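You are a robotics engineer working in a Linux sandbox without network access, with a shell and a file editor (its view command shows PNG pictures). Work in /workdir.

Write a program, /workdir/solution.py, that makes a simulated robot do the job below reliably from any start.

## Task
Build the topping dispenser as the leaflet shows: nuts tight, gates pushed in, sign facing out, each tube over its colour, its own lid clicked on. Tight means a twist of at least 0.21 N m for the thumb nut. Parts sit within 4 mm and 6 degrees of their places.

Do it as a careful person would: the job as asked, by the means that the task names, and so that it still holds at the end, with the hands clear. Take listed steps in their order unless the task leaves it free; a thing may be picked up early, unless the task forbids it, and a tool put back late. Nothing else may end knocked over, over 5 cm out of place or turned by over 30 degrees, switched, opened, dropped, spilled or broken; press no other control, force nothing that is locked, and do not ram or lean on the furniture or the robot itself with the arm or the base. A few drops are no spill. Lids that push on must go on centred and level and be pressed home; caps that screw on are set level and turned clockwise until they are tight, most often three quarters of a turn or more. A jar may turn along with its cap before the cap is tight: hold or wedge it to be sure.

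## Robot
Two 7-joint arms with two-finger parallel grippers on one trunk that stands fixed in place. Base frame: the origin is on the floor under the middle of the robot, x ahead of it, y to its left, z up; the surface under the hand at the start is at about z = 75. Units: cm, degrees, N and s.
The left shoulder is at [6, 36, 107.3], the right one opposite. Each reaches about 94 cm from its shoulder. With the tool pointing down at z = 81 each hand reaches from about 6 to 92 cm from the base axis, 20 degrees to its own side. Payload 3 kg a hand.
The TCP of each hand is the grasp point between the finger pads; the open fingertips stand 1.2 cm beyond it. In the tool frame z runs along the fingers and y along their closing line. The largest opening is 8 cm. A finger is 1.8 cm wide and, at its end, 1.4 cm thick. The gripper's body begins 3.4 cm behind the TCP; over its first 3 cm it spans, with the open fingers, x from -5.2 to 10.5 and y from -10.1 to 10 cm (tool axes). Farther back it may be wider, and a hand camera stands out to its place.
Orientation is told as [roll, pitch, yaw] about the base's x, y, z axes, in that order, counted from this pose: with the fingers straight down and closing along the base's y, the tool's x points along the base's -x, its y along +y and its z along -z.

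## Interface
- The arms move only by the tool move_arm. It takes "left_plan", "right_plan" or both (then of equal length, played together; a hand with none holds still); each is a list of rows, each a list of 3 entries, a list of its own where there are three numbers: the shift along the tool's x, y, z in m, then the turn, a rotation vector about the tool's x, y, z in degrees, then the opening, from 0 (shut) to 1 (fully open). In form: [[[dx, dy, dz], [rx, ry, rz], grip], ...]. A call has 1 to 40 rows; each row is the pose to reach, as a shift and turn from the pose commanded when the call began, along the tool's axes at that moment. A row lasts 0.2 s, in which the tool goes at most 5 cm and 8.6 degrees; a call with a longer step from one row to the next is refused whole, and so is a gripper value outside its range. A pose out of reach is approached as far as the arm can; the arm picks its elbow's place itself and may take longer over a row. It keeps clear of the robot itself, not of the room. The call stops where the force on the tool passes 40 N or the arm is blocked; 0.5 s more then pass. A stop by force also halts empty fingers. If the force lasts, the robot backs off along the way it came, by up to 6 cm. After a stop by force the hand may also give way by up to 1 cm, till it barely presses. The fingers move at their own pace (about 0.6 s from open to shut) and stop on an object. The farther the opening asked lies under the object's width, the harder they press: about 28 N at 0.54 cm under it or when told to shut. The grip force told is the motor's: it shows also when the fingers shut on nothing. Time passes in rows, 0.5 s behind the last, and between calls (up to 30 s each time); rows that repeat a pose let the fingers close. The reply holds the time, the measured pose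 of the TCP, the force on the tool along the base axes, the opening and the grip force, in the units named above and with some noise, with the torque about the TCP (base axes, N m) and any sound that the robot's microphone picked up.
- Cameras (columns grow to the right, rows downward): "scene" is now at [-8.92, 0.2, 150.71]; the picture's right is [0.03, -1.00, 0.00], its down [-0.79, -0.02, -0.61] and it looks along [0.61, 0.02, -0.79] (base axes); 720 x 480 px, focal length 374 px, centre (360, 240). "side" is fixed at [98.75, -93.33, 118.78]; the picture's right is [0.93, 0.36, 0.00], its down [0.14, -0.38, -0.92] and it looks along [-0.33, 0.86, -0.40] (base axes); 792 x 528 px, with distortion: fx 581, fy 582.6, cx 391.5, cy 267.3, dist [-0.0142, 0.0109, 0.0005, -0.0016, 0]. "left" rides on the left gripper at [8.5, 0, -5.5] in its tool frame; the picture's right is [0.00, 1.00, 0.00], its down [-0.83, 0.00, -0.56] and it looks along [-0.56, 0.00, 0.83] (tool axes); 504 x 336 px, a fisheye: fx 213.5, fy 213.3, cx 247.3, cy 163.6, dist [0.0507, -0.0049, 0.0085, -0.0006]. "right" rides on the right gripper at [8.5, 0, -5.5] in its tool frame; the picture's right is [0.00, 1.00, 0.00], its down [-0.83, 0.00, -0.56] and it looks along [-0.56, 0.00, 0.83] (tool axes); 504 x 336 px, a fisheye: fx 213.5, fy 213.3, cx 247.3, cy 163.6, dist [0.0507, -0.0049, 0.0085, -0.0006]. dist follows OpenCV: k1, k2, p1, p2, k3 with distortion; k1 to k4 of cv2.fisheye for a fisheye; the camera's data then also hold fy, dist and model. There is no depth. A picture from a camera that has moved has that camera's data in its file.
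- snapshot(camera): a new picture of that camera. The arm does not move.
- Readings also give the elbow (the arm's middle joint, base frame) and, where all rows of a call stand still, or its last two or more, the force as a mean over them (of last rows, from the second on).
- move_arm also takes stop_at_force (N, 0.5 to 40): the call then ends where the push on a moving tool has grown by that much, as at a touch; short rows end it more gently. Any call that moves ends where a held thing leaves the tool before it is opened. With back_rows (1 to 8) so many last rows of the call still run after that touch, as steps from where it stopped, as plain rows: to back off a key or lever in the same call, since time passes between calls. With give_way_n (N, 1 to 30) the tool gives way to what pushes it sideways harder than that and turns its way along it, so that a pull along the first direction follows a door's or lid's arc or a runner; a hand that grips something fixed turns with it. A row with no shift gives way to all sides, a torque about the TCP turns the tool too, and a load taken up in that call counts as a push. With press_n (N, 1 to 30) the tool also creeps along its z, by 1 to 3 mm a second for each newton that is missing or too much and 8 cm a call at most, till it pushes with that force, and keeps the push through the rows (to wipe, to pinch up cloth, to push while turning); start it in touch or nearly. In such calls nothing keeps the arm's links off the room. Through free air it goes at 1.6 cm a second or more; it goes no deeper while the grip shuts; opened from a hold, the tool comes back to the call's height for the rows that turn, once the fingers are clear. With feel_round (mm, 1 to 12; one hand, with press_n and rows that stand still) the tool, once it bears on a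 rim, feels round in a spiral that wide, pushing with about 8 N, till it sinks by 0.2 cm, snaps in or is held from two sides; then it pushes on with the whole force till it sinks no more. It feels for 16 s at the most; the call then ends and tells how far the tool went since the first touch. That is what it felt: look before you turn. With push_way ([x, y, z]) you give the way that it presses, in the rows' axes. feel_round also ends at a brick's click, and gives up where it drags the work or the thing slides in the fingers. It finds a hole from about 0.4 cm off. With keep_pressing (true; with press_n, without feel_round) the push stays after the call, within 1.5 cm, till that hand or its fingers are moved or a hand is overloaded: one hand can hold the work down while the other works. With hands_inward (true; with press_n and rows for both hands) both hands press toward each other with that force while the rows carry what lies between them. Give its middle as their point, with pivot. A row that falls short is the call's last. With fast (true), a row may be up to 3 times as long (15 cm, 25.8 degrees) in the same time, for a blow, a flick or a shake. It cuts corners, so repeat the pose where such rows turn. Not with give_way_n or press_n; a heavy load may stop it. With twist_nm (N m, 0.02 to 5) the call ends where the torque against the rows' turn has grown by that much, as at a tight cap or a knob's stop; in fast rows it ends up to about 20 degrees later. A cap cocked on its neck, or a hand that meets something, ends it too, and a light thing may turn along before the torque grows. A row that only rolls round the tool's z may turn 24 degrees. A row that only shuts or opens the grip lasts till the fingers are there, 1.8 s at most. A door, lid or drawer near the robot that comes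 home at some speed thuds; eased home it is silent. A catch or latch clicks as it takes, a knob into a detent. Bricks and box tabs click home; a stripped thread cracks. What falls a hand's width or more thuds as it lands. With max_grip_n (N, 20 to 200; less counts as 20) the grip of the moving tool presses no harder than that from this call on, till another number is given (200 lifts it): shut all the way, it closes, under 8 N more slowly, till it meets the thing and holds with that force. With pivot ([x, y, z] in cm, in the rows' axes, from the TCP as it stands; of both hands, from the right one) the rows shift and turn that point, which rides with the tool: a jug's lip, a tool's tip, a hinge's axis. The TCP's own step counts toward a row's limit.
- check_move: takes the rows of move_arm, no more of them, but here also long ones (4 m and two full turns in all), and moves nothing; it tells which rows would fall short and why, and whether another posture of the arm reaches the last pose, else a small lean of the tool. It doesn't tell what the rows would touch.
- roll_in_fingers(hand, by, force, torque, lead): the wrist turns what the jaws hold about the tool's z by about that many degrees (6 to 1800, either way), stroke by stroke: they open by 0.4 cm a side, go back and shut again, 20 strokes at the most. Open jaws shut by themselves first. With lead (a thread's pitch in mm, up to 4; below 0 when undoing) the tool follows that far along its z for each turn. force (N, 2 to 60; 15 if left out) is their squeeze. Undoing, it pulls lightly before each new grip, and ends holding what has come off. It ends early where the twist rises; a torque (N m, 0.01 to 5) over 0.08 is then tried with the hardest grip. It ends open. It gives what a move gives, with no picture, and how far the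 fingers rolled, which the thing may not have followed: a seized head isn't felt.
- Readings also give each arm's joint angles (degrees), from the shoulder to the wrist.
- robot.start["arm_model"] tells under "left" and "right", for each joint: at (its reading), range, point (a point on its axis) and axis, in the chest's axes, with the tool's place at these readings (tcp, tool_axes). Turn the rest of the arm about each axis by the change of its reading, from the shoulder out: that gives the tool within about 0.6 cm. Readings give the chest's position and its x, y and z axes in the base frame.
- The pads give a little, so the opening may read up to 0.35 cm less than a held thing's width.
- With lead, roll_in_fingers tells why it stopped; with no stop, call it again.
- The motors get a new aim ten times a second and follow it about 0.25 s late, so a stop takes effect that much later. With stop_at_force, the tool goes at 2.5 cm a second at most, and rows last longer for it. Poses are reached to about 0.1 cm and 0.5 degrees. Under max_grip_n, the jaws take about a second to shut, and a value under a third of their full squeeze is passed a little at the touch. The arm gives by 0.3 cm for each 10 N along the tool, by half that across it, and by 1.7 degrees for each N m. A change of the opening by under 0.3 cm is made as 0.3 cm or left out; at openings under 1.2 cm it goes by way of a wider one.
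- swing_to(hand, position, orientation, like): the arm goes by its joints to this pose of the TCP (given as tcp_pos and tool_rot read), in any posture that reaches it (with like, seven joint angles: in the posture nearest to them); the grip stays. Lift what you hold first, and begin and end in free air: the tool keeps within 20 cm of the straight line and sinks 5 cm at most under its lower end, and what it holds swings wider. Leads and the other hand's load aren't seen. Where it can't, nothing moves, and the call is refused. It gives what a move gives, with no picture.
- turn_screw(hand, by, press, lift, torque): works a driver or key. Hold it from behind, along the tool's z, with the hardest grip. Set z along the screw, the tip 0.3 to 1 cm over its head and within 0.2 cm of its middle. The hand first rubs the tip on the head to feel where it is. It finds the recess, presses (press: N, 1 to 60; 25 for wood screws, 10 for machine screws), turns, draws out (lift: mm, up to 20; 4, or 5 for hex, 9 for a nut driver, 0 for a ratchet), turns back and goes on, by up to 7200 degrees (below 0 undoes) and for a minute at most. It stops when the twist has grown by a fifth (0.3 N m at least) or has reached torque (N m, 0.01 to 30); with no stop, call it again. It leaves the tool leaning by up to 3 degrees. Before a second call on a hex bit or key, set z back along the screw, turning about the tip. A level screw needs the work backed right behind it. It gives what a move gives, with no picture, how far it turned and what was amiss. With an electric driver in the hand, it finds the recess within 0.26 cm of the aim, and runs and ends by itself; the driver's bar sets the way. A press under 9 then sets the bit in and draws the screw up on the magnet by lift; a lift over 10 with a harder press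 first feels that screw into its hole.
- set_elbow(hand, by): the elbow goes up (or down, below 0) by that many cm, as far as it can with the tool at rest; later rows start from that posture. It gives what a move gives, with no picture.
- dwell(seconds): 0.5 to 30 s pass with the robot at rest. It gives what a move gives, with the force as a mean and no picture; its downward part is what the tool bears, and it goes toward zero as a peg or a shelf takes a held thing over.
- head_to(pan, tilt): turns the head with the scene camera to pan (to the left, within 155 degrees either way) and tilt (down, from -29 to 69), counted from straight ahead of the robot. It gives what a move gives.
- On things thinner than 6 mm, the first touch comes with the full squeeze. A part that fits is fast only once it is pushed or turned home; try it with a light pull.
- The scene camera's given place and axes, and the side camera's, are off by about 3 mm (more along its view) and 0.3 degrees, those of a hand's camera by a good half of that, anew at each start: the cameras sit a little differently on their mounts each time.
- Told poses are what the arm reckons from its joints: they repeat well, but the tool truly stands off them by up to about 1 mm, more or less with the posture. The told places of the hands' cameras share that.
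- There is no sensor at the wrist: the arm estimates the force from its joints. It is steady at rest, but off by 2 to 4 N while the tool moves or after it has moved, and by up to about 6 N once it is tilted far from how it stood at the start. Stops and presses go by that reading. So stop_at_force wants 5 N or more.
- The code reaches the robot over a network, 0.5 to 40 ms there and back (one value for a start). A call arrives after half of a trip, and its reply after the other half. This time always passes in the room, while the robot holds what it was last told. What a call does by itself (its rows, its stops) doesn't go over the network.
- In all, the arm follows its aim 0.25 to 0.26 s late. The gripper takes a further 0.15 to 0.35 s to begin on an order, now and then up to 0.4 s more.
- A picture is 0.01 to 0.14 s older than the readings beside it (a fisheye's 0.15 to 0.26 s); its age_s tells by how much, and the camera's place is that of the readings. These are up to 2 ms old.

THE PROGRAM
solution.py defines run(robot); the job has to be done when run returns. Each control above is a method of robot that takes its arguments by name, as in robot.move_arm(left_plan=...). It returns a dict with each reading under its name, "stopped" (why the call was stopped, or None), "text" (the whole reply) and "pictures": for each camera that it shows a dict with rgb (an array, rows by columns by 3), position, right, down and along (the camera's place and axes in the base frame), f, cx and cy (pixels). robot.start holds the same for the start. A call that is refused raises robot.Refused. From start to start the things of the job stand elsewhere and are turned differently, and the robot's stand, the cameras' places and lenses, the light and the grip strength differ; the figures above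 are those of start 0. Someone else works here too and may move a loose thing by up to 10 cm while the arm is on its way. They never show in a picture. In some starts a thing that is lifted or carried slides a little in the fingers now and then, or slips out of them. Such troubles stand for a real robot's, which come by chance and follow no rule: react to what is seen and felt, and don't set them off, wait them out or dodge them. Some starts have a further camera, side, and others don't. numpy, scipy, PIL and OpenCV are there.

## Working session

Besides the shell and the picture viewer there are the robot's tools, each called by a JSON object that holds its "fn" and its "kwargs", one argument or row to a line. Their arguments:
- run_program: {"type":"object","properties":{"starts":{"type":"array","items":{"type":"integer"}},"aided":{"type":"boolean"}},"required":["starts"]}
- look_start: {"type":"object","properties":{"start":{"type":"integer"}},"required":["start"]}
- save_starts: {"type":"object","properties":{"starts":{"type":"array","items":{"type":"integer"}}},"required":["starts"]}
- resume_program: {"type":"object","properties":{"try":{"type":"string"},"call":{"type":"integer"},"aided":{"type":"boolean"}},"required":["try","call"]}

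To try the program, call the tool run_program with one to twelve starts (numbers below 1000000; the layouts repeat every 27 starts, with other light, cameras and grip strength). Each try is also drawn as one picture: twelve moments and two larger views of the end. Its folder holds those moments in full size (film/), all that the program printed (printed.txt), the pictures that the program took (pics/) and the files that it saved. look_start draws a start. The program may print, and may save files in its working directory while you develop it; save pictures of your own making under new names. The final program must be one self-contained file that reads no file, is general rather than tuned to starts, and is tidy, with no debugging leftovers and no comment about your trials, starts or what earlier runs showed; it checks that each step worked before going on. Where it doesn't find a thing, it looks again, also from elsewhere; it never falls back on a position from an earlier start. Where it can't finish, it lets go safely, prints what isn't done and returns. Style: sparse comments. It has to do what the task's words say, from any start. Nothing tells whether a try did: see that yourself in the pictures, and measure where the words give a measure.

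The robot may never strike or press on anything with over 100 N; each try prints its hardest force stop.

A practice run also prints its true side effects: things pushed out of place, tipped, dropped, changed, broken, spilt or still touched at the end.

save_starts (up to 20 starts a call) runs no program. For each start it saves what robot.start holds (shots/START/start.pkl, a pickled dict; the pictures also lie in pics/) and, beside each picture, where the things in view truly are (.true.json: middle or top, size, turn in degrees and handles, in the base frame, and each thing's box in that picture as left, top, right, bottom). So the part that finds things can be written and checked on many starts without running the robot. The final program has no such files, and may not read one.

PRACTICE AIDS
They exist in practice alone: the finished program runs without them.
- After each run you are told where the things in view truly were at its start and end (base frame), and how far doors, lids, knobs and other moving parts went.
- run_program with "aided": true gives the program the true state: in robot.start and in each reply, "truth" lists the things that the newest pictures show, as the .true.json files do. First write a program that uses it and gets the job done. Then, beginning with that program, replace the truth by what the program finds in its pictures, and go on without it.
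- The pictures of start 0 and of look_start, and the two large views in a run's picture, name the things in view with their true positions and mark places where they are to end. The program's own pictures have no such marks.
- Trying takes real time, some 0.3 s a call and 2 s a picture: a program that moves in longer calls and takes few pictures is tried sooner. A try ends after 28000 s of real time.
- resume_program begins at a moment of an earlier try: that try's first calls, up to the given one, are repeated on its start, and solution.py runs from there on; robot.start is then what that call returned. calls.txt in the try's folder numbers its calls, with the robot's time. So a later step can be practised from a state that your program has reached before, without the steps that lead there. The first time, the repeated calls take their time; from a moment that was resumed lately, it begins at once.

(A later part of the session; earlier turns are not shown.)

```bash
cd /workdir && head -c 26000 src/70_handle.py
```

```text
# ---------------------------------------------------------------- handling parts

SURVEY = [(x, pitch, ys) for x, pitch in ((70, 0), (60, 15), (41, 20)) for ys in ((38, -12), (12, -38))]
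NUT_TORQUE, NUT_LEAD = 0.3, 1.25
SCREWING = [(270, squeeze) for squeeze in (20,) * 9 + (30, 40, 50, 60, 60)]
UNSCREWING = [(-270, 60)] * 2
BRACE_FORCES = (29, 26, 23, 20)
SLOT_TRIES = ((0, 0, 0.4), (0, 0.12, 0.4), (0, -0.1, 0.4), (0.15, 0, 0.45), (-0.15, 0, 0.45), (0, 0, 0.8))  # x, z, lag
IN_HAND = (0.1, 0.03, 0, 0, 0, 0)
SUNK = (0, 0.03, 0.3, 0, 4, 0)
SLID = (0.3, 0.03, 0.3, 1, 4, 0.5)
HOLDS = ((0, IN_HAND, 6, 0), (0, SUNK, 24, 0.1), (0, SLID, 24, 0.17), (1.2, SLID, 24, 0.22), (2.4, SLID, 24, 0.22))
IN_PLACE = (0.12, 0.12, 0, 0, 0, 1)
FIXED = (0.001, 0.001, 0, 0, 0, 0)
CLAMPED = (0.08, 0, 0.4, 0, 2, 0)
IN_SLOT = (0.2, 0.2, 0, 0, 0, 1)
ASKEW = (0.3, 0.3, 0.2, 3, 3, 3)


class Worker:
    """Looks at parts, takes them, puts them down and fits them."""

    def __init__(self, robot):
        self.rig, self.blanks = Rig(robot), []
        self.bench = self.planner = None

    def tour(self, height=107):
        """Takes pictures of the whole table with both hands, from above everything."""
        rig, views = self.rig, {hand: [] for hand in self.rig.hands}
        for hand in rig.hands:
            if self.bench:
                rig.park(hand)
            hand.opening = FULLY_OPEN
        rig.play({hand: between(hand.pose, raised(hand.pose, 108 - hand.pose[2, 3]), 3, 7) for hand in rig.hands})
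        for x, pitch, ys in SURVEY:
            goals = {hand: pointing_down((x, y, height), 0, pitch) for hand, y in zip(rig.hands, ys)}
            rig.play({hand: between(hand.pose, goal, 3.5, 7) + [goal] for hand, goal in goals.items()})
            for hand in rig.hands:
                views[hand].append(rig.look(hand))
        return views

    def refit(self, thing, views, sigma=ON_TABLE, least=POSSIBLE, own_axes=False):
        """Refines a thing's pose and tells whether it was seen where it is expected."""
        kind, parts = thing.kind, [thing]
        if kind is HOLDER:
            kind, parts = self.bench.whole(thing), [thing, *self.bench.riders(thing)]
        look = partial(examine, kind, views=views, others=self.bench.others(*parts), sigma=sigma, own_axes=own_axes)
        seen = max(look(thing.pose, reach=15, starts=100), look(thing.pose, reach=4), key=score_of)
        if sigma is ON_TABLE and apart(thing.pose, seen.pose)[0] > 0.5:
            seen = max(seen, look(seen.pose, reach=15, starts=100), key=score_of)
        log("  refit", thing.kind.name, P(seen.pose), difference(thing.pose, seen.pose), seen.score)  #DEV
        if seen.score < least:
            return False
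        self.bench.relocate(thing, seen.pose)
        thing.score = seen.score
        return True

    def look_round(self, hand, point, closely=False):
        """Views of a point from some sides."""
        views, heights = [], (10, 14, 20, 33) if closely else (20, 33)
        self.rig.make_ready(hand)
        for yaw in (0, -70, 70):
            out = unit((point - hand.shoulder) * (1, 1, 0))
            heading = np.degrees(np.arctan2(out[1], out[0])) + yaw
            for back, pitch, height in itertools.product((0, 6, -8, 12, -16, 20), (0, 20), heights):
                pose = pointing_down((*(point - back * out)[:2], TABLE_Z + height), heading, pitch)
                own = hand.balls(pose, FULLY_OPEN)
                if (hand.slack(pose) > 1 and self.rig.rooms(own, [self.bench.wall, *self.bench.things]).min() > 2
                        and self.rig.route(hand.alone, hand.pose, pose)):
                    self.rig.travel(hand, pose, FULLY_OPEN)
                    views.append(self.rig.look(hand))
                    break
        if not views and apart(hand.pose, hand.rest)[0] > 5:
            self.rig.park(hand)
            return self.look_round(hand, point)
        return views or [self.rig.look(hand)]

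    def nearer_hand(self, point):
        return self.rig.hands[int(point[1] < 0)]

    def find_again(self, thing, astray=()):
        """Looks at a thing's last place, then at likely places round it and all over the table, till it is clearly seen.

        Neighbours that it may have knocked astray are looked for too.
        """
        bench, views, visited, unseen = self.bench, [], [], []
        kind, known = bench.whole(thing), bench.others(thing, *bench.riders(thing), *self.rig.lost, *astray)

        def inspect(guess, closely=False):
            if closely or all(np.linalg.norm(guess.centre - place) > 10 for place in visited):
                visited.append(guess.centre)
                fresh = self.look_round(self.nearer_hand(guess.centre), guess.centre, closely)
                for other in [] if astray else self.unseen_round(guess, fresh, known):
                    known.remove(other)
                    unseen.append(other)
                views.extend(view.without(known) for view in fresh)
            found = bench.best_near(guess, views, known)  #DEV
            log("  searched", kind.name, guess.centre, [(P(each.pose), round(float(each.score), 2)) for each in (guess, found)]); return found  #DEV
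            return bench.best_near(guess, views, known)

        def credit(found):
            return found.score * 0.85 ** sum(np.linalg.norm(found.centre - place) < 2.5 for place in self.blanks)

        def likelihood(found):
            return credit(found) + 0.1 * (np.linalg.norm(found.centre - visited[0]) < 1.5)

        seen = [inspect(Thing(kind, thing.pose))]
        for reach, enough in ((28, CLEAR), (150, SURE)):
            if max(map(credit, seen)) < enough:
                if reach > 28:
                    views.extend(view.without(known) for own in self.tour(110).values() for view in own)
                guesses = bench.guesses(kind, views, known, thing.centre, reach)
                for guess in [each for k, each in enumerate(guesses) if not any(map(each.is_near, guesses[:k]))][:5]:
                    if max(map(credit, seen)) < min(CLEAR, 1.8 * guess.score):
                        seen.append(inspect(guess))
        seen.sort(key=likelihood, reverse=True)
        if seen[0].score < 0.6 and thing.kind in SMALL:
            seen = [inspect(each, True) for k, each in enumerate(seen[:3])
                    if likelihood(each) >= 0.8 * likelihood(seen[0]) and not any(map(each.is_near, seen[:k]))]
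        elif thing.kind in LARGE and cdist([seen[0].centre], visited).min() > 10:
            seen.append(inspect(seen[0]))
        best = max(seen, key=likelihood)
        if best.score < (SURE if astray else np.interp(np.linalg.norm(best.centre - visited[0]), (0.5, 2.5), (FAINT, SEEN))):
            raise Trouble(f"the {kind.name} can't be found")
        bench.relocate(thing, best.pose)
        thing.score = best.score
        self.round_up([other for other in unseen if not best.covers(other)])

    def round_up(self, astray):
        for k, thing in enumerate(astray):
            try:
                self.find_again(thing, astray[k:])
            except Trouble:
                self.blanks.append(thing.centre)

    def neighbours(self, thing, reach):
        return [other for other in self.bench.loose if other is not thing and np.linalg.norm(other.centre - thing.centre) < reach]

    def unseen_round(self, thing, views, known):
        return [other for other in self.neighbours(thing, 12 + thing.kind.shape.radius)
                if other in known and not self.refit(other, views, least=SEEN)]

    def has_gone(self, thing, view):
        """Refines a thing's pose. Tells whether its place is in sight and newly found empty."""
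        return (not self.refit(thing, [view], least=SURE)
                and all(np.linalg.norm(thing.centre - place) > 0.1 for place in self.blanks)
                and view.sees(thing.surface(60), self.bench.blockers(thing)).mean() > 0.5
                and examine(self.bench.whole(thing), thing.pose, [view], self.bench.others(thing)).score < POSSIBLE)

    def measure_stand(self, *hands):
        stand = self.bench.the(STAND)
        views = [view for hand in hands for view in self.look_round(hand, stand.centre)]
        if not self.refit(stand, views, least=SURE):
            self.find_again(stand)
        for bridge in self.bench.every(BRIDGE):
            if bridge.parent:
                self.refit(bridge, views, IN_PLACE)
        return views

    def outmatched(self, thing, view):
        """Whether a picture shows a thing more clearly at another place near by."""
        kind, known = self.bench.whole(thing), self.bench.others(thing, *self.bench.riders(thing))
        return any(guess.score > thing.score + 0.08 and np.linalg.norm(guess.centre - Thing(kind, thing.pose).centre) > 0.7
                   for guess in self.bench.guesses(kind, [view], known, thing.centre, kind.shape.radius + 11))

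    def confirm(self, thing, hand):
        """Looks at a thing from where the hand is. Tells whether it is still about where it was."""
        before, score, view = thing.pose, thing.score, self.rig.look(hand)
        gone = [other for other in self.neighbours(thing, 13) if self.has_gone(other, view)]
        seen = self.refit(thing, [view], least=min(0.6 * score, SEEN))
        seen = seen and sum(map(thing.is_near, self.bench.every(thing.kind))) == 1
        distance, angle = apart(before, thing.pose)
        if not seen or ((thing.score < 0.8 * score or distance > 0.5) and self.outmatched(thing, view)):
            self.find_again(thing)
            if apart(before, thing.pose)[0] < 0.3:
                thing.score = FAINT  # it is there, but hard to see from that side
            return False
        self.round_up(gone)
        return not gone and distance < 0.8 and (angle < 6 or not thing.kind.period)

    def missed(self, hand, thing, how):
        hand.failures.append(hand.pose)
        self.blanks.append(thing.centre)
        self.rig.lost.append(thing)
        raise Trouble(f"{how} the {thing.kind.name}")

    def reach_down(self, hand, thing, goal, step, force):
        if self.rig.move(hand, goal, step, stop_at_force=force) and apart(hand.pose, goal)[0] > 0.25:
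            self.missed(hand, thing, "the fingers met something over")

    def take(self, thing, plan):
        """Takes a thing by the grasp that plan() gives, following it if it has been moved."""
        rig = self.rig
        for _ in range(8):
            grasp = plan()
            if grasp is None and thing.kind in SMALL and self.work_loose(thing):
                continue
            if grasp is None:
                rig.lost.append(thing)
                raise Trouble(f"there is no way to take the {thing.kind.name}")
            hand, tool = grasp.hand, thing.pose @ grasp.take
            log(" take", thing.kind.name, P(thing.pose), hand.name, grasp.grip, "lean %.0f" % lean_of(tool), grasp.cost)  #DEV
            tips = over_table(hand.balls(tool, grasp.grip.width)) + TABLE_Z
            hover = thing.surface()[:, 2].max() + 2.2 - tips
            rig.make_ready(hand)
            above, end = raised(tool, max(hover + 5, TABLE_Z + 12 - tips)), grasp.goal @ inverse(grasp.hold)
            if not (rig.stops(hand, hand.pose, above) and rig.stops(hand, above, raised(end, 6), thing, grasp.hold)):
                log("  no way", bool(rig.stops(hand, hand.pose, above)))  #DEV
                hand.failures.append(tool)
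                continue
            rig.travel(hand, above, FULLY_OPEN)
            if self.confirm(thing, hand):
                self.reach_down(hand, thing, raised(thing.pose @ grasp.take, hover), 0.5, 14)
                if self.confirm(thing, hand):
                    break
        else:
            self.missed(hand, thing, "the camera can't make out")
        if thing.kind is HOLDER and self.planner.holder_home is None:
            self.planner.holder_home = thing.pose
        tool = thing.pose @ grasp.take
        rig.set_jaws(hand, grasp.grip.width + grasp.grip.play)
        self.reach_down(hand, thing, raised(tool, hover - 1.5), 0.5, 14)
        self.reach_down(hand, thing, tool, 0.35, 6)
        rig.settle_at(hand, tool)
        rig.set_jaws(hand, 0, GENTLE if thing.kind in SMALL else FIRM)
        log("  gripped", hand.gap, hand.reading("grasp_force"), hand.reading("contact_force"), difference(tool, hand.pose))  #DEV
        width = grasp.grip.width
        if not (0.3 if grasp.grip.rough else max(width - 0.5, 0.2 * width)) < hand.gap < width + 0.3:
            rig.set_jaws(hand, max(hand.gap + 0.6, grasp.grip.width + grasp.grip.play))
            self.missed(hand, thing, "the fingers didn't shut well on")
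        miss = difference(np.eye(4), inverse(hand.pose) @ tool) * (1, 0, 1, 0, 1, 0)
        hand.load, hand.hold = thing, nudged(np.eye(4), miss) @ grasp.hold
        hand.grip = replace(grasp.grip, width=min(width, hand.gap + 0.3))
        rig.move(hand, raised(tool, 2), 0.6)
        return grasp

    def check_hold(self, hand, view):
        """Measures how the load lies in the fingers."""
        options = []
        for sag, sigma, reach, doubt in HOLDS:
            guess = shift(*-sag * hand.pose[2, :3]) @ hand.hold
            hold, score = fit(hand.load.kind.shape, guess, [view.in_tool_frame()], sigma, (), reach,
                              inverse(guess)[:3, 3], 12 * reach)
            options.append((score - (doubt or min(apart(hand.hold, hold)[0] ** 2 * 4, 0.12)), hold))
        hold = max(options, key=lambda option: option[0])[1]
        log("  hold", difference(hand.hold, options[0][1])[:2], options[0][0], *([] if hold is options[0][1] else [x for s, h in options[1:] for x in ("SLID", difference(hand.hold, h), s)]), "gap", hand.gap)  #DEV
        hand.hold = hold
        self.bench.relocate(hand.load, hand.pose @ hold)

    def release(self, hand):
        hand.load = None
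        self.rig.set_jaws(hand, hand.gap + 0.2 + min(hand.grip.play, 1))
        self.rig.move(hand, raised(hand.pose, 4), 0.8)

    def put_down(self, hand, goal):
        rig, thing = self.rig, hand.load
        rig.travel(hand, raised(goal @ inverse(hand.hold), 3))
        self.check_hold(hand, rig.look(hand))
        tool = goal @ inverse(hand.hold)
        if not rig.move(hand, raised(tool, 0.4), 0.4, stop_at_force=6):
            rig.move(hand, raised(tool, -0.1), 0.15, stop_at_force=6)
        if hand.pose[2, 3] > tool[2, 3] + 0.8:
            raise Trouble(f"something is in the way under the {thing.kind.name}")
        self.release(hand)
        self.bench.relocate(thing, thing.kind.settled(goal))

    def set_aside(self, hand):
        if hand.load:
            self.put_down(hand, self.planner.parking(hand))

    def lower_load(self, hand):
        """Lets the load down on whatever is under it."""
        if hand.load:
            self.rig.move(hand, raised(hand.pose, TABLE_Z - hand.load.surface()[:, 2].min()), 0.3, stop_at_force=6)
            self.release(hand)

    def relay(self, thing, plan):
        grasp = self.take(thing, plan)
        self.put_down(grasp.hand, grasp.goal)

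    def clear_away(self, thing, reserved):
        self.make_room(thing, reserved)
        if thing.kind in LARGE and not self.planner.stopover(thing, reserved=reserved):
            place, tenants = self.planner.vacancy(thing, reserved)
            for other in tenants:
                self.clear_away(other, [*reserved, place, *[Thing(ELBOW_ROOM, each.pose) for each in (thing, place)]])
        self.relay(thing, lambda: self.planner.stopover(thing, reserved=reserved))

    def make_room(self, thing, reserved=()):
        reserved = [*reserved, Thing(ELBOW_ROOM, shift(*thing.centre))]
        for other in self.planner.crowders(thing):
            self.relay(other, lambda: self.planner.stopover(other, reserved=reserved))

    def work_loose(self, thing):
        """Slides a part that lies where no grasp fits, or makes room for that. Tells whether it did."""
        if not self.planner.site(thing).open() and (stroke := self.planner.stroke(thing)):
            self.nudge(thing, stroke)
            return True
        reserved = [Thing(ELBOW_ROOM, shift(*thing.centre))]
        for other in sorted(self.bench.loose, key=lambda each: np.linalg.norm(each.centre - thing.centre)):
            if 0 < np.linalg.norm(other.centre - thing.centre) < 12 and self.planner.stopover(other, reserved=reserved):
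                self.clear_away(other, reserved)
                return True
        return False

    def nudge(self, thing, stroke):
        """Slides a part with the shut fingertips and sees where it has got to."""
        rig, hand, before = self.rig, stroke.hand, thing.centre
        log(" nudge", thing.kind.name, P(thing.pose), hand.name, P(stroke.tool), stroke.way, stroke.pressing, stroke.cost)  #DEV
        hover = thing.surface()[:, 2].max() + 4 - stroke.tool[2, 3]
        hand.failures.append(stroke.tool)
        rig.make_ready(hand)
        rig.travel(hand, raised(stroke.tool, hover + 4), FULLY_OPEN)
        if self.confirm(thing, hand):
            tool = shift(*thing.centre - before) @ stroke.tool
            rig.set_jaws(hand, 0)
            self.reach_down(hand, thing, raised(tool, 0.6 * stroke.pressing), 0.5, 8)
            if stroke.pressing:
                rig.move(hand, raised(tool, -0.8), 0.1, stop_at_force=6)
            start = raised(hand.pose, -0.15 * stroke.pressing)
            rig.play({hand: [start] * 2 + between(start, shift(*stroke.way) @ start, 0.4, 5)}, stop_at_force=22)
            rig.move(hand, raised(hand.pose, hover), 0.5, stop_at_force=25)
            self.bench.relocate(thing, shift(*(hand.pose - start)[:2, 3]) @ thing.pose)
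            self.find_again(thing)

    def aim(self, hand, seat):
        """Brings the load to the mouth of its seat, looking at both on the way."""
        rig, parent, views = self.rig, seat.parent, []
        for height in (6, 1.5):
            rig.move(hand, seat.hover(hand, height))
            views.append(rig.look(hand))
            self.check_hold(hand, views[-1])
            if (views[-1].sees(parent.surface(100), self.bench.blockers(parent)).mean() > 0.25
                    and not self.refit(parent, views, FIXED if parent.kind is STAND else IN_PLACE, FAINT)):
                raise Trouble(f"the {parent.kind.name} isn't where it was")
        near, mouth = [seat.pose(seat.depth + short) @ inverse(hand.hold) for short in (0.8, 0.4)]
        if rig.move(hand, near, 0.5, max_grip_n=FIRM, stop_at_force=12) and apart(hand.pose, near)[0] > 0.3:
            raise Trouble(f"the {hand.load.kind.name} has met something before its seat")
        rig.settle_at(hand, mouth, apply(hand.hold, hand.load.kind.leads), seat.way)

    def shortfall(self, hand, seat):
        return (seat.pose() - hand.load.pose)[:3, 3] @ seat.way

    def slide_in(self, hand, seat):
        """Lowers the load into its seat, feeling round where it catches and pushing where it is tight, and lets go."""
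        rig, home, mouth = self.rig, max(seat.stiff + 0.2, seat.depth / 6), max(seat.depth - 0.22, 0.2)
        rig.travel(hand, seat.hover(hand))
        for _ in range(3):
            self.aim(hand, seat)
            rig.move(hand, seat.pose(-0.3) @ inverse(hand.hold), 0.15, stop_at_force=7)
            log("  short", self.shortfall(hand, seat))  #DEV
            if self.shortfall(hand, seat) > mouth:
                before = hand.pose  #DEV
                rig.play({hand: [hand.pose] * 3}, press_n=12, feel_round=3,
                         push_way=(seat.way @ hand.pose[:3, :3]).tolist())
                log("  felt", self.shortfall(hand, seat), difference(np.eye(4), inverse(before) @ hand.pose))  #DEV
            if home < self.shortfall(hand, seat) < mouth:
                rig.move(hand, seat.pose(-1) @ inverse(hand.hold), 0.15, stop_at_force=22)
                log("  pushed", self.shortfall(hand, seat))  #DEV
            short = self.shortfall(hand, seat)
            if short < home:
                return self.release(hand)
            rig.move(hand, shift(*seat.way * (short - seat.depth - 1.5)) @ hand.pose, 0.4)
        raise Trouble(f"the {hand.load.kind.name} doesn't go home")

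    def bear_down(self, hand):
        for force in BRACE_FORCES:
            if not self.bears_down(hand):
                self.rig.play({hand: [hand.pose] * 8}, press_n=force, keep_pressing=True, push_way=(-hand.pose[2, :3]).tolist())
        if not self.bears_down(hand):
            raise Trouble("the other hand doesn't bear on the stand")

    def bears_down(self, hand):
        return hand.reading("contact_force")[2] > 12

    @contextlib.contextmanager
    def held_down(self, hand, seat):
        """Has the other hand hold the stand down, as it would tip under a push from the front.

        At the end the load is either let go in its slot or drawn clear of it.
        """
        rig, helper = self.rig, self.rig.other(hand)
        rig.park(helper)
        rig.travel(hand, seat.hover(hand))
        rig.set_jaws(helper, BRACE_GAP)
        tool = next((tool for tool in self.planner.braces(helper, seat, hand.hold, 0.7)
                     if rig.route(helper.alone, helper.pose, raised(tool, 2))), None)
        if tool is None:
            hand.failures.append(seat.pose() @ inverse(hand.hold))
            raise Trouble("the other hand can't hold the stand")
        log("  brace", helper.name, P(inverse(self.bench.the(STAND).pose) @ tool), tool[:3, 2])  #DEV
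        rig.travel(helper, raised(tool, 2))
        rig.settle_at(helper, raised(tool, 0.4))
        try:
            rig.move(helper, raised(tool, -0.4), 0.1, stop_at_force=6)
            self.bear_down(helper)
            log("  braced", difference(tool, helper.pose), helper.reading("contact_force"))  #DEV
            yield
        finally:
            if hand.load and self.shortfall(hand, seat) < seat.depth - 1.5:
                self.release(hand)
            elif hand.load and self.shortfall(hand, seat) < seat.depth + 1:
                rig.move(hand, seat.pose(seat.depth + 1.5) @ inverse(hand.hold), 0.2)
            rig.move(helper, raised(tool, 2.5), 0.4)

    def shove(self, hand, seat, lag):
        """Pushes the load home in short steps that each correct its line, unless it lags at the mouth."""
        self.bear_down(self.rig.other(hand))
        commanded, mouth, start = hand.pose, seat.depth - 0.6, self.shortfall(hand, seat)
        for short in np.r_[np.arange(start - 0.5, mouth - 0.5, -0.25), spread(-0.5, min(start, mouth - 0.3), 0.5)[-2::-1]]:
            goal = seat.pose(short) @ inverse(hand.hold)
            commanded = commanded @ inverse(hand.pose) @ goal
            if self.rig.move(hand, goal, 0.13, stop_at_force=25):
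                commanded = hand.pose
                break
            log("  shove", short, difference(np.eye(4), inverse(seat.pose(short)) @ hand.load.pose)[:4], hand.reading("contact_force"), self.rig.other(hand).reading("contact_force"))  #DEV
            if (hand.reading("contact_force") @ seat.way < -30 or self.shortfall(hand, seat) > max(short + lag, mouth)
                    or not self.bears_down(self.rig.other(hand))):
                break
        eased = seat.pose(max(self.shortfall(hand, seat) + 0.2, -0.2)) @ inverse(hand.hold)
        self.rig.move(hand, hand.pose @ inverse(commanded) @ eased, 0.3)

    def push_in(self, hand, seat):
        """Pushes the load into a slot that grips it, trying at several places of the mouth, and lets go."""
        with self.held_down(hand, seat):
            for x, z, lag in SLOT_TRIES:
                slot = replace(seat, offset=seat.offset @ shift(x, 0, z))
                self.aim(hand, slot)
                self.shove(hand, slot, lag)
                if self.shortfall(hand, slot) < seat.depth - 1.5:
                    return
                self.rig.move(hand, slot.pose(seat.depth + 1.5) @ inverse(hand.hold), 0.2)
            raise Trouble(f"the {hand.load.kind.name} has missed its slot")

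    def push_home(self, thing, grasp, seat):
        """Takes hold of a part again and pushes on while it is seen to stick out of its slot."""
        rig, hand = self.rig, grasp.hand
        for _ in range(3):
            views = [rig.look(hand), *self.measure_stand(hand)]
            self.refit(seat.parent, views, IN_PLACE, SURE)
            short = self.sticking_out(thing, seat, views)
            if short < 0.25:
                return
            thing.pose, hand.hold, hand.grip = seat.pose(short), grasp.hold, grasp.grip
            tool = thing.pose @ inverse(hand.hold)
            rig.set_jaws(hand, hand.grip.width + hand.grip.play)
            with self.held_down(hand, seat):
                rig.move(hand, raised(tool, 4), 1)
                self.reach_down(hand, thing, tool, 0.5, 8)
                rig.set_jaws(hand, 0)
                hand.load = thing
                self.shove(hand, seat, 0.8)

    def sticking_out(self, thing, seat, views):
        seen = max((examine(thing.kind, seat.pose(short), views, self.bench.others(thing), IN_SLOT, reach=9, starts=30)
                    for short in np.linspace(0, seat.depth, 11)), key=score_of)
        log("  sticks out", difference(np.eye(4), inverse(seat.pose()) @ seen.pose), seen.score)  #DEV
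        return (seat.pose() - seen.pose)[:3, 3] @ seat.way if seen.score > SEEN else 0

    def come_over(self, point, opening):
        """Brings the handier hand over a point, pointing down, with its last joint in the middle of its range."""
        tool = pointing_down(point)
        hand = max(self.rig.hands, key=lambda each: 10 * min(each.slack(tool), 4) + each.side * point[1]
                   - apart(each.pose, tool)[0] / 3)
        tool = tool @ turn(z=hand.side * (hand.posture(tool)[0][6] + 45))
        self.rig.make_ready(hand)
        self.rig.travel(hand, raised(tool, 3), opening)
        return hand, tool

    def roll(self, hand, tool, angle, squeeze):
        """Winds the wrist back and rolls a nut by one stroke, cle
```

```bash
cd /workdir && tail -c +26001 src/70_handle.py
```

```text
ar of the joint's limits. Tells whether it is tight."""
        rig, tool = self.rig, raised(tool, hand.pose[2, 3] - tool[2, 3])
        start = -hand.side * (hand.posture(hand.pose)[0][6] + 45)
        path = [tool @ turn(z=part) for part in np.linspace(start, -angle / 2, int(abs(start + angle / 2) / 8) + 2)]
        rig.play({hand: path + path[-1:]})
        rig.raise_elbow(hand, 2)
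        reply = rig.call("roll_in_fingers", hand=hand.name, by=angle, force=squeeze, lead=np.sign(angle) * NUT_LEAD,
                         torque=NUT_TORQUE if angle > 0 else 3 * NUT_TORQUE)
        log("  rolled", hand.reading("joint angles"))  #DEV
        hand.opening = hand.gap
        return "torque asked for" in (reply["stopped"] or "")

    def screw(self, nut, strokes):
        rig = self.rig
        hand, tool = self.come_over(apply(nut.pose, (0, 0, 2.65)), 4.6)
        rig.settle_at(hand, tool)
        tight = any(self.roll(hand, tool, *stroke) for stroke in strokes)
        rig.move(hand, raised(hand.pose, 9), 1.5)
        self.measure_stand(hand)
        return tight

    def tighten(self, nut):
        """Screws a nut down. One that stops short of the bridge is undone a little first."""
        for strokes in (SCREWING, UNSCREWING + SCREWING):
            if self.screw(nut, strokes) and self.touch(apply(nut.pose, (0, 0, NUT_HEIGHT)), 6) < 0.3:
                return
        raise Trouble("the thumb nut doesn't get tight on the bridge")

    def touch(self, point, force):
        """Presses down at a point with the shut fingers. Gives how far over it they stop."""
        rig = self.rig
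        hand, tool = self.come_over(point + FINGERTIP * UP, 0)
        rig.settle_at(hand, raised(tool, 1.5))
        rig.move(hand, raised(tool, -2.3), 0.1, stop_at_force=force)
        height = hand.pose[2, 3] - tool[2, 3]
        rig.move(hand, raised(tool, 3), 0.5)
        log("  touched", height)  #DEV
        return height

    def click(self, lid):
        for force in (28, 37):
            height = self.touch(apply(lid.pose, (0, 0, 1.4)), force)
            log("  pressed", height, self.rig.heard)  #DEV
            if "snap" in self.rig.heard:
                break
        if height > (0.35 if "snap" in self.rig.heard else 0.15):
            raise Trouble(f"the {lid.kind.name} doesn't click on")

    def fetch(self, thing, target):
        """Takes a thing by a grasp that also suits the site that target(thing) gives, changing its hold if need be."""
        def direct():
            return self.planner.grasp(self.planner.site(thing), target(thing))

        if not direct():
            self.make_room(thing)
            for _ in range(4):
                if not direct():
                    self.relay(thing, lambda: self.planner.stopover(thing, target(thing)))
        return self.take(thing, direct)

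    def install(self, things, seat):
        """Fits the handiest of some like parts and returns it."""
        planner, target = self.planner, partial(self.planner.target, seat=seat)
        grasps = {thing: planner.grasp(planner.site(thing), target(thing)) for thing in things}
        thing = min(list(filter(seat.has_hold_of, things)) or things,
                    key=lambda each: grasps[each].cost if grasps[each] else 2000 - planner.site(each).open())
        if seat.has_hold_of(thing):
            grasp = grasps[thing] or planner.grasp(planner.site(thing), planner.site(thing, seat.pose()))
        else:
            grasp = self.fetch(thing, target)
            (self.push_in if seat.gripping else self.slide_in)(grasp.hand, seat)
        if seat.gripping:
            self.push_home(thing, grasp, seat)
        thing.pose = seat.pose()
        if not self.in_place(thing, grasp.hand, seat.stiff):
            self.rig.lost.append(thing)
            raise Trouble(f"the {thing.kind.name} isn't in its place")
        thing.parent = seat.parent
        return thing

    def in_place(self, thing, hand, proud=0.0):
        """Whether a part is seen where it belongs, from where the hand is or else from round it."""
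        for look in (lambda: [self.rig.look(hand)], lambda: self.look_round(hand, thing.centre)):
            seen = examine(thing.kind, raised(thing.pose, proud / 2), look(), self.bench.others(thing), ASKEW,
                           reach=15, starts=100)
            distance, angle = apart(raised(thing.pose, proud / 2), seen.pose)
            log("  seated", difference(thing.pose, seen.pose), seen.score)  #DEV
            if seen.score > POSSIBLE and distance < 0.5 + proud / 2 and angle < (2.5 if thing.kind in LARGE else 8):
                return True
        return False

    def recover(self):
        """Puts down what the hands still hold after a trouble, and looks for what has got lost or moved."""
        rig = self.rig
        for hand in rig.hands:
            if hand.load:
                self.set_aside(hand)
            elif hand.opening < FULLY_OPEN:
                rig.set_jaws(hand, hand.gap + (hand.opening == 0))
                if hand.pose[2, 3] < 104 and hand.slack(raised(hand.pose, 4)) > 0:
                    with contextlib.suppress(Trouble):
                        rig.move(hand, raised(hand.pose, 4), 1)
        self.measure_stand(self.nearer_hand(self.bench.the(STAND).centre))
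        while rig.lost:
            self.find_again(rig.lost[-1])
            rig.lost.pop()
```

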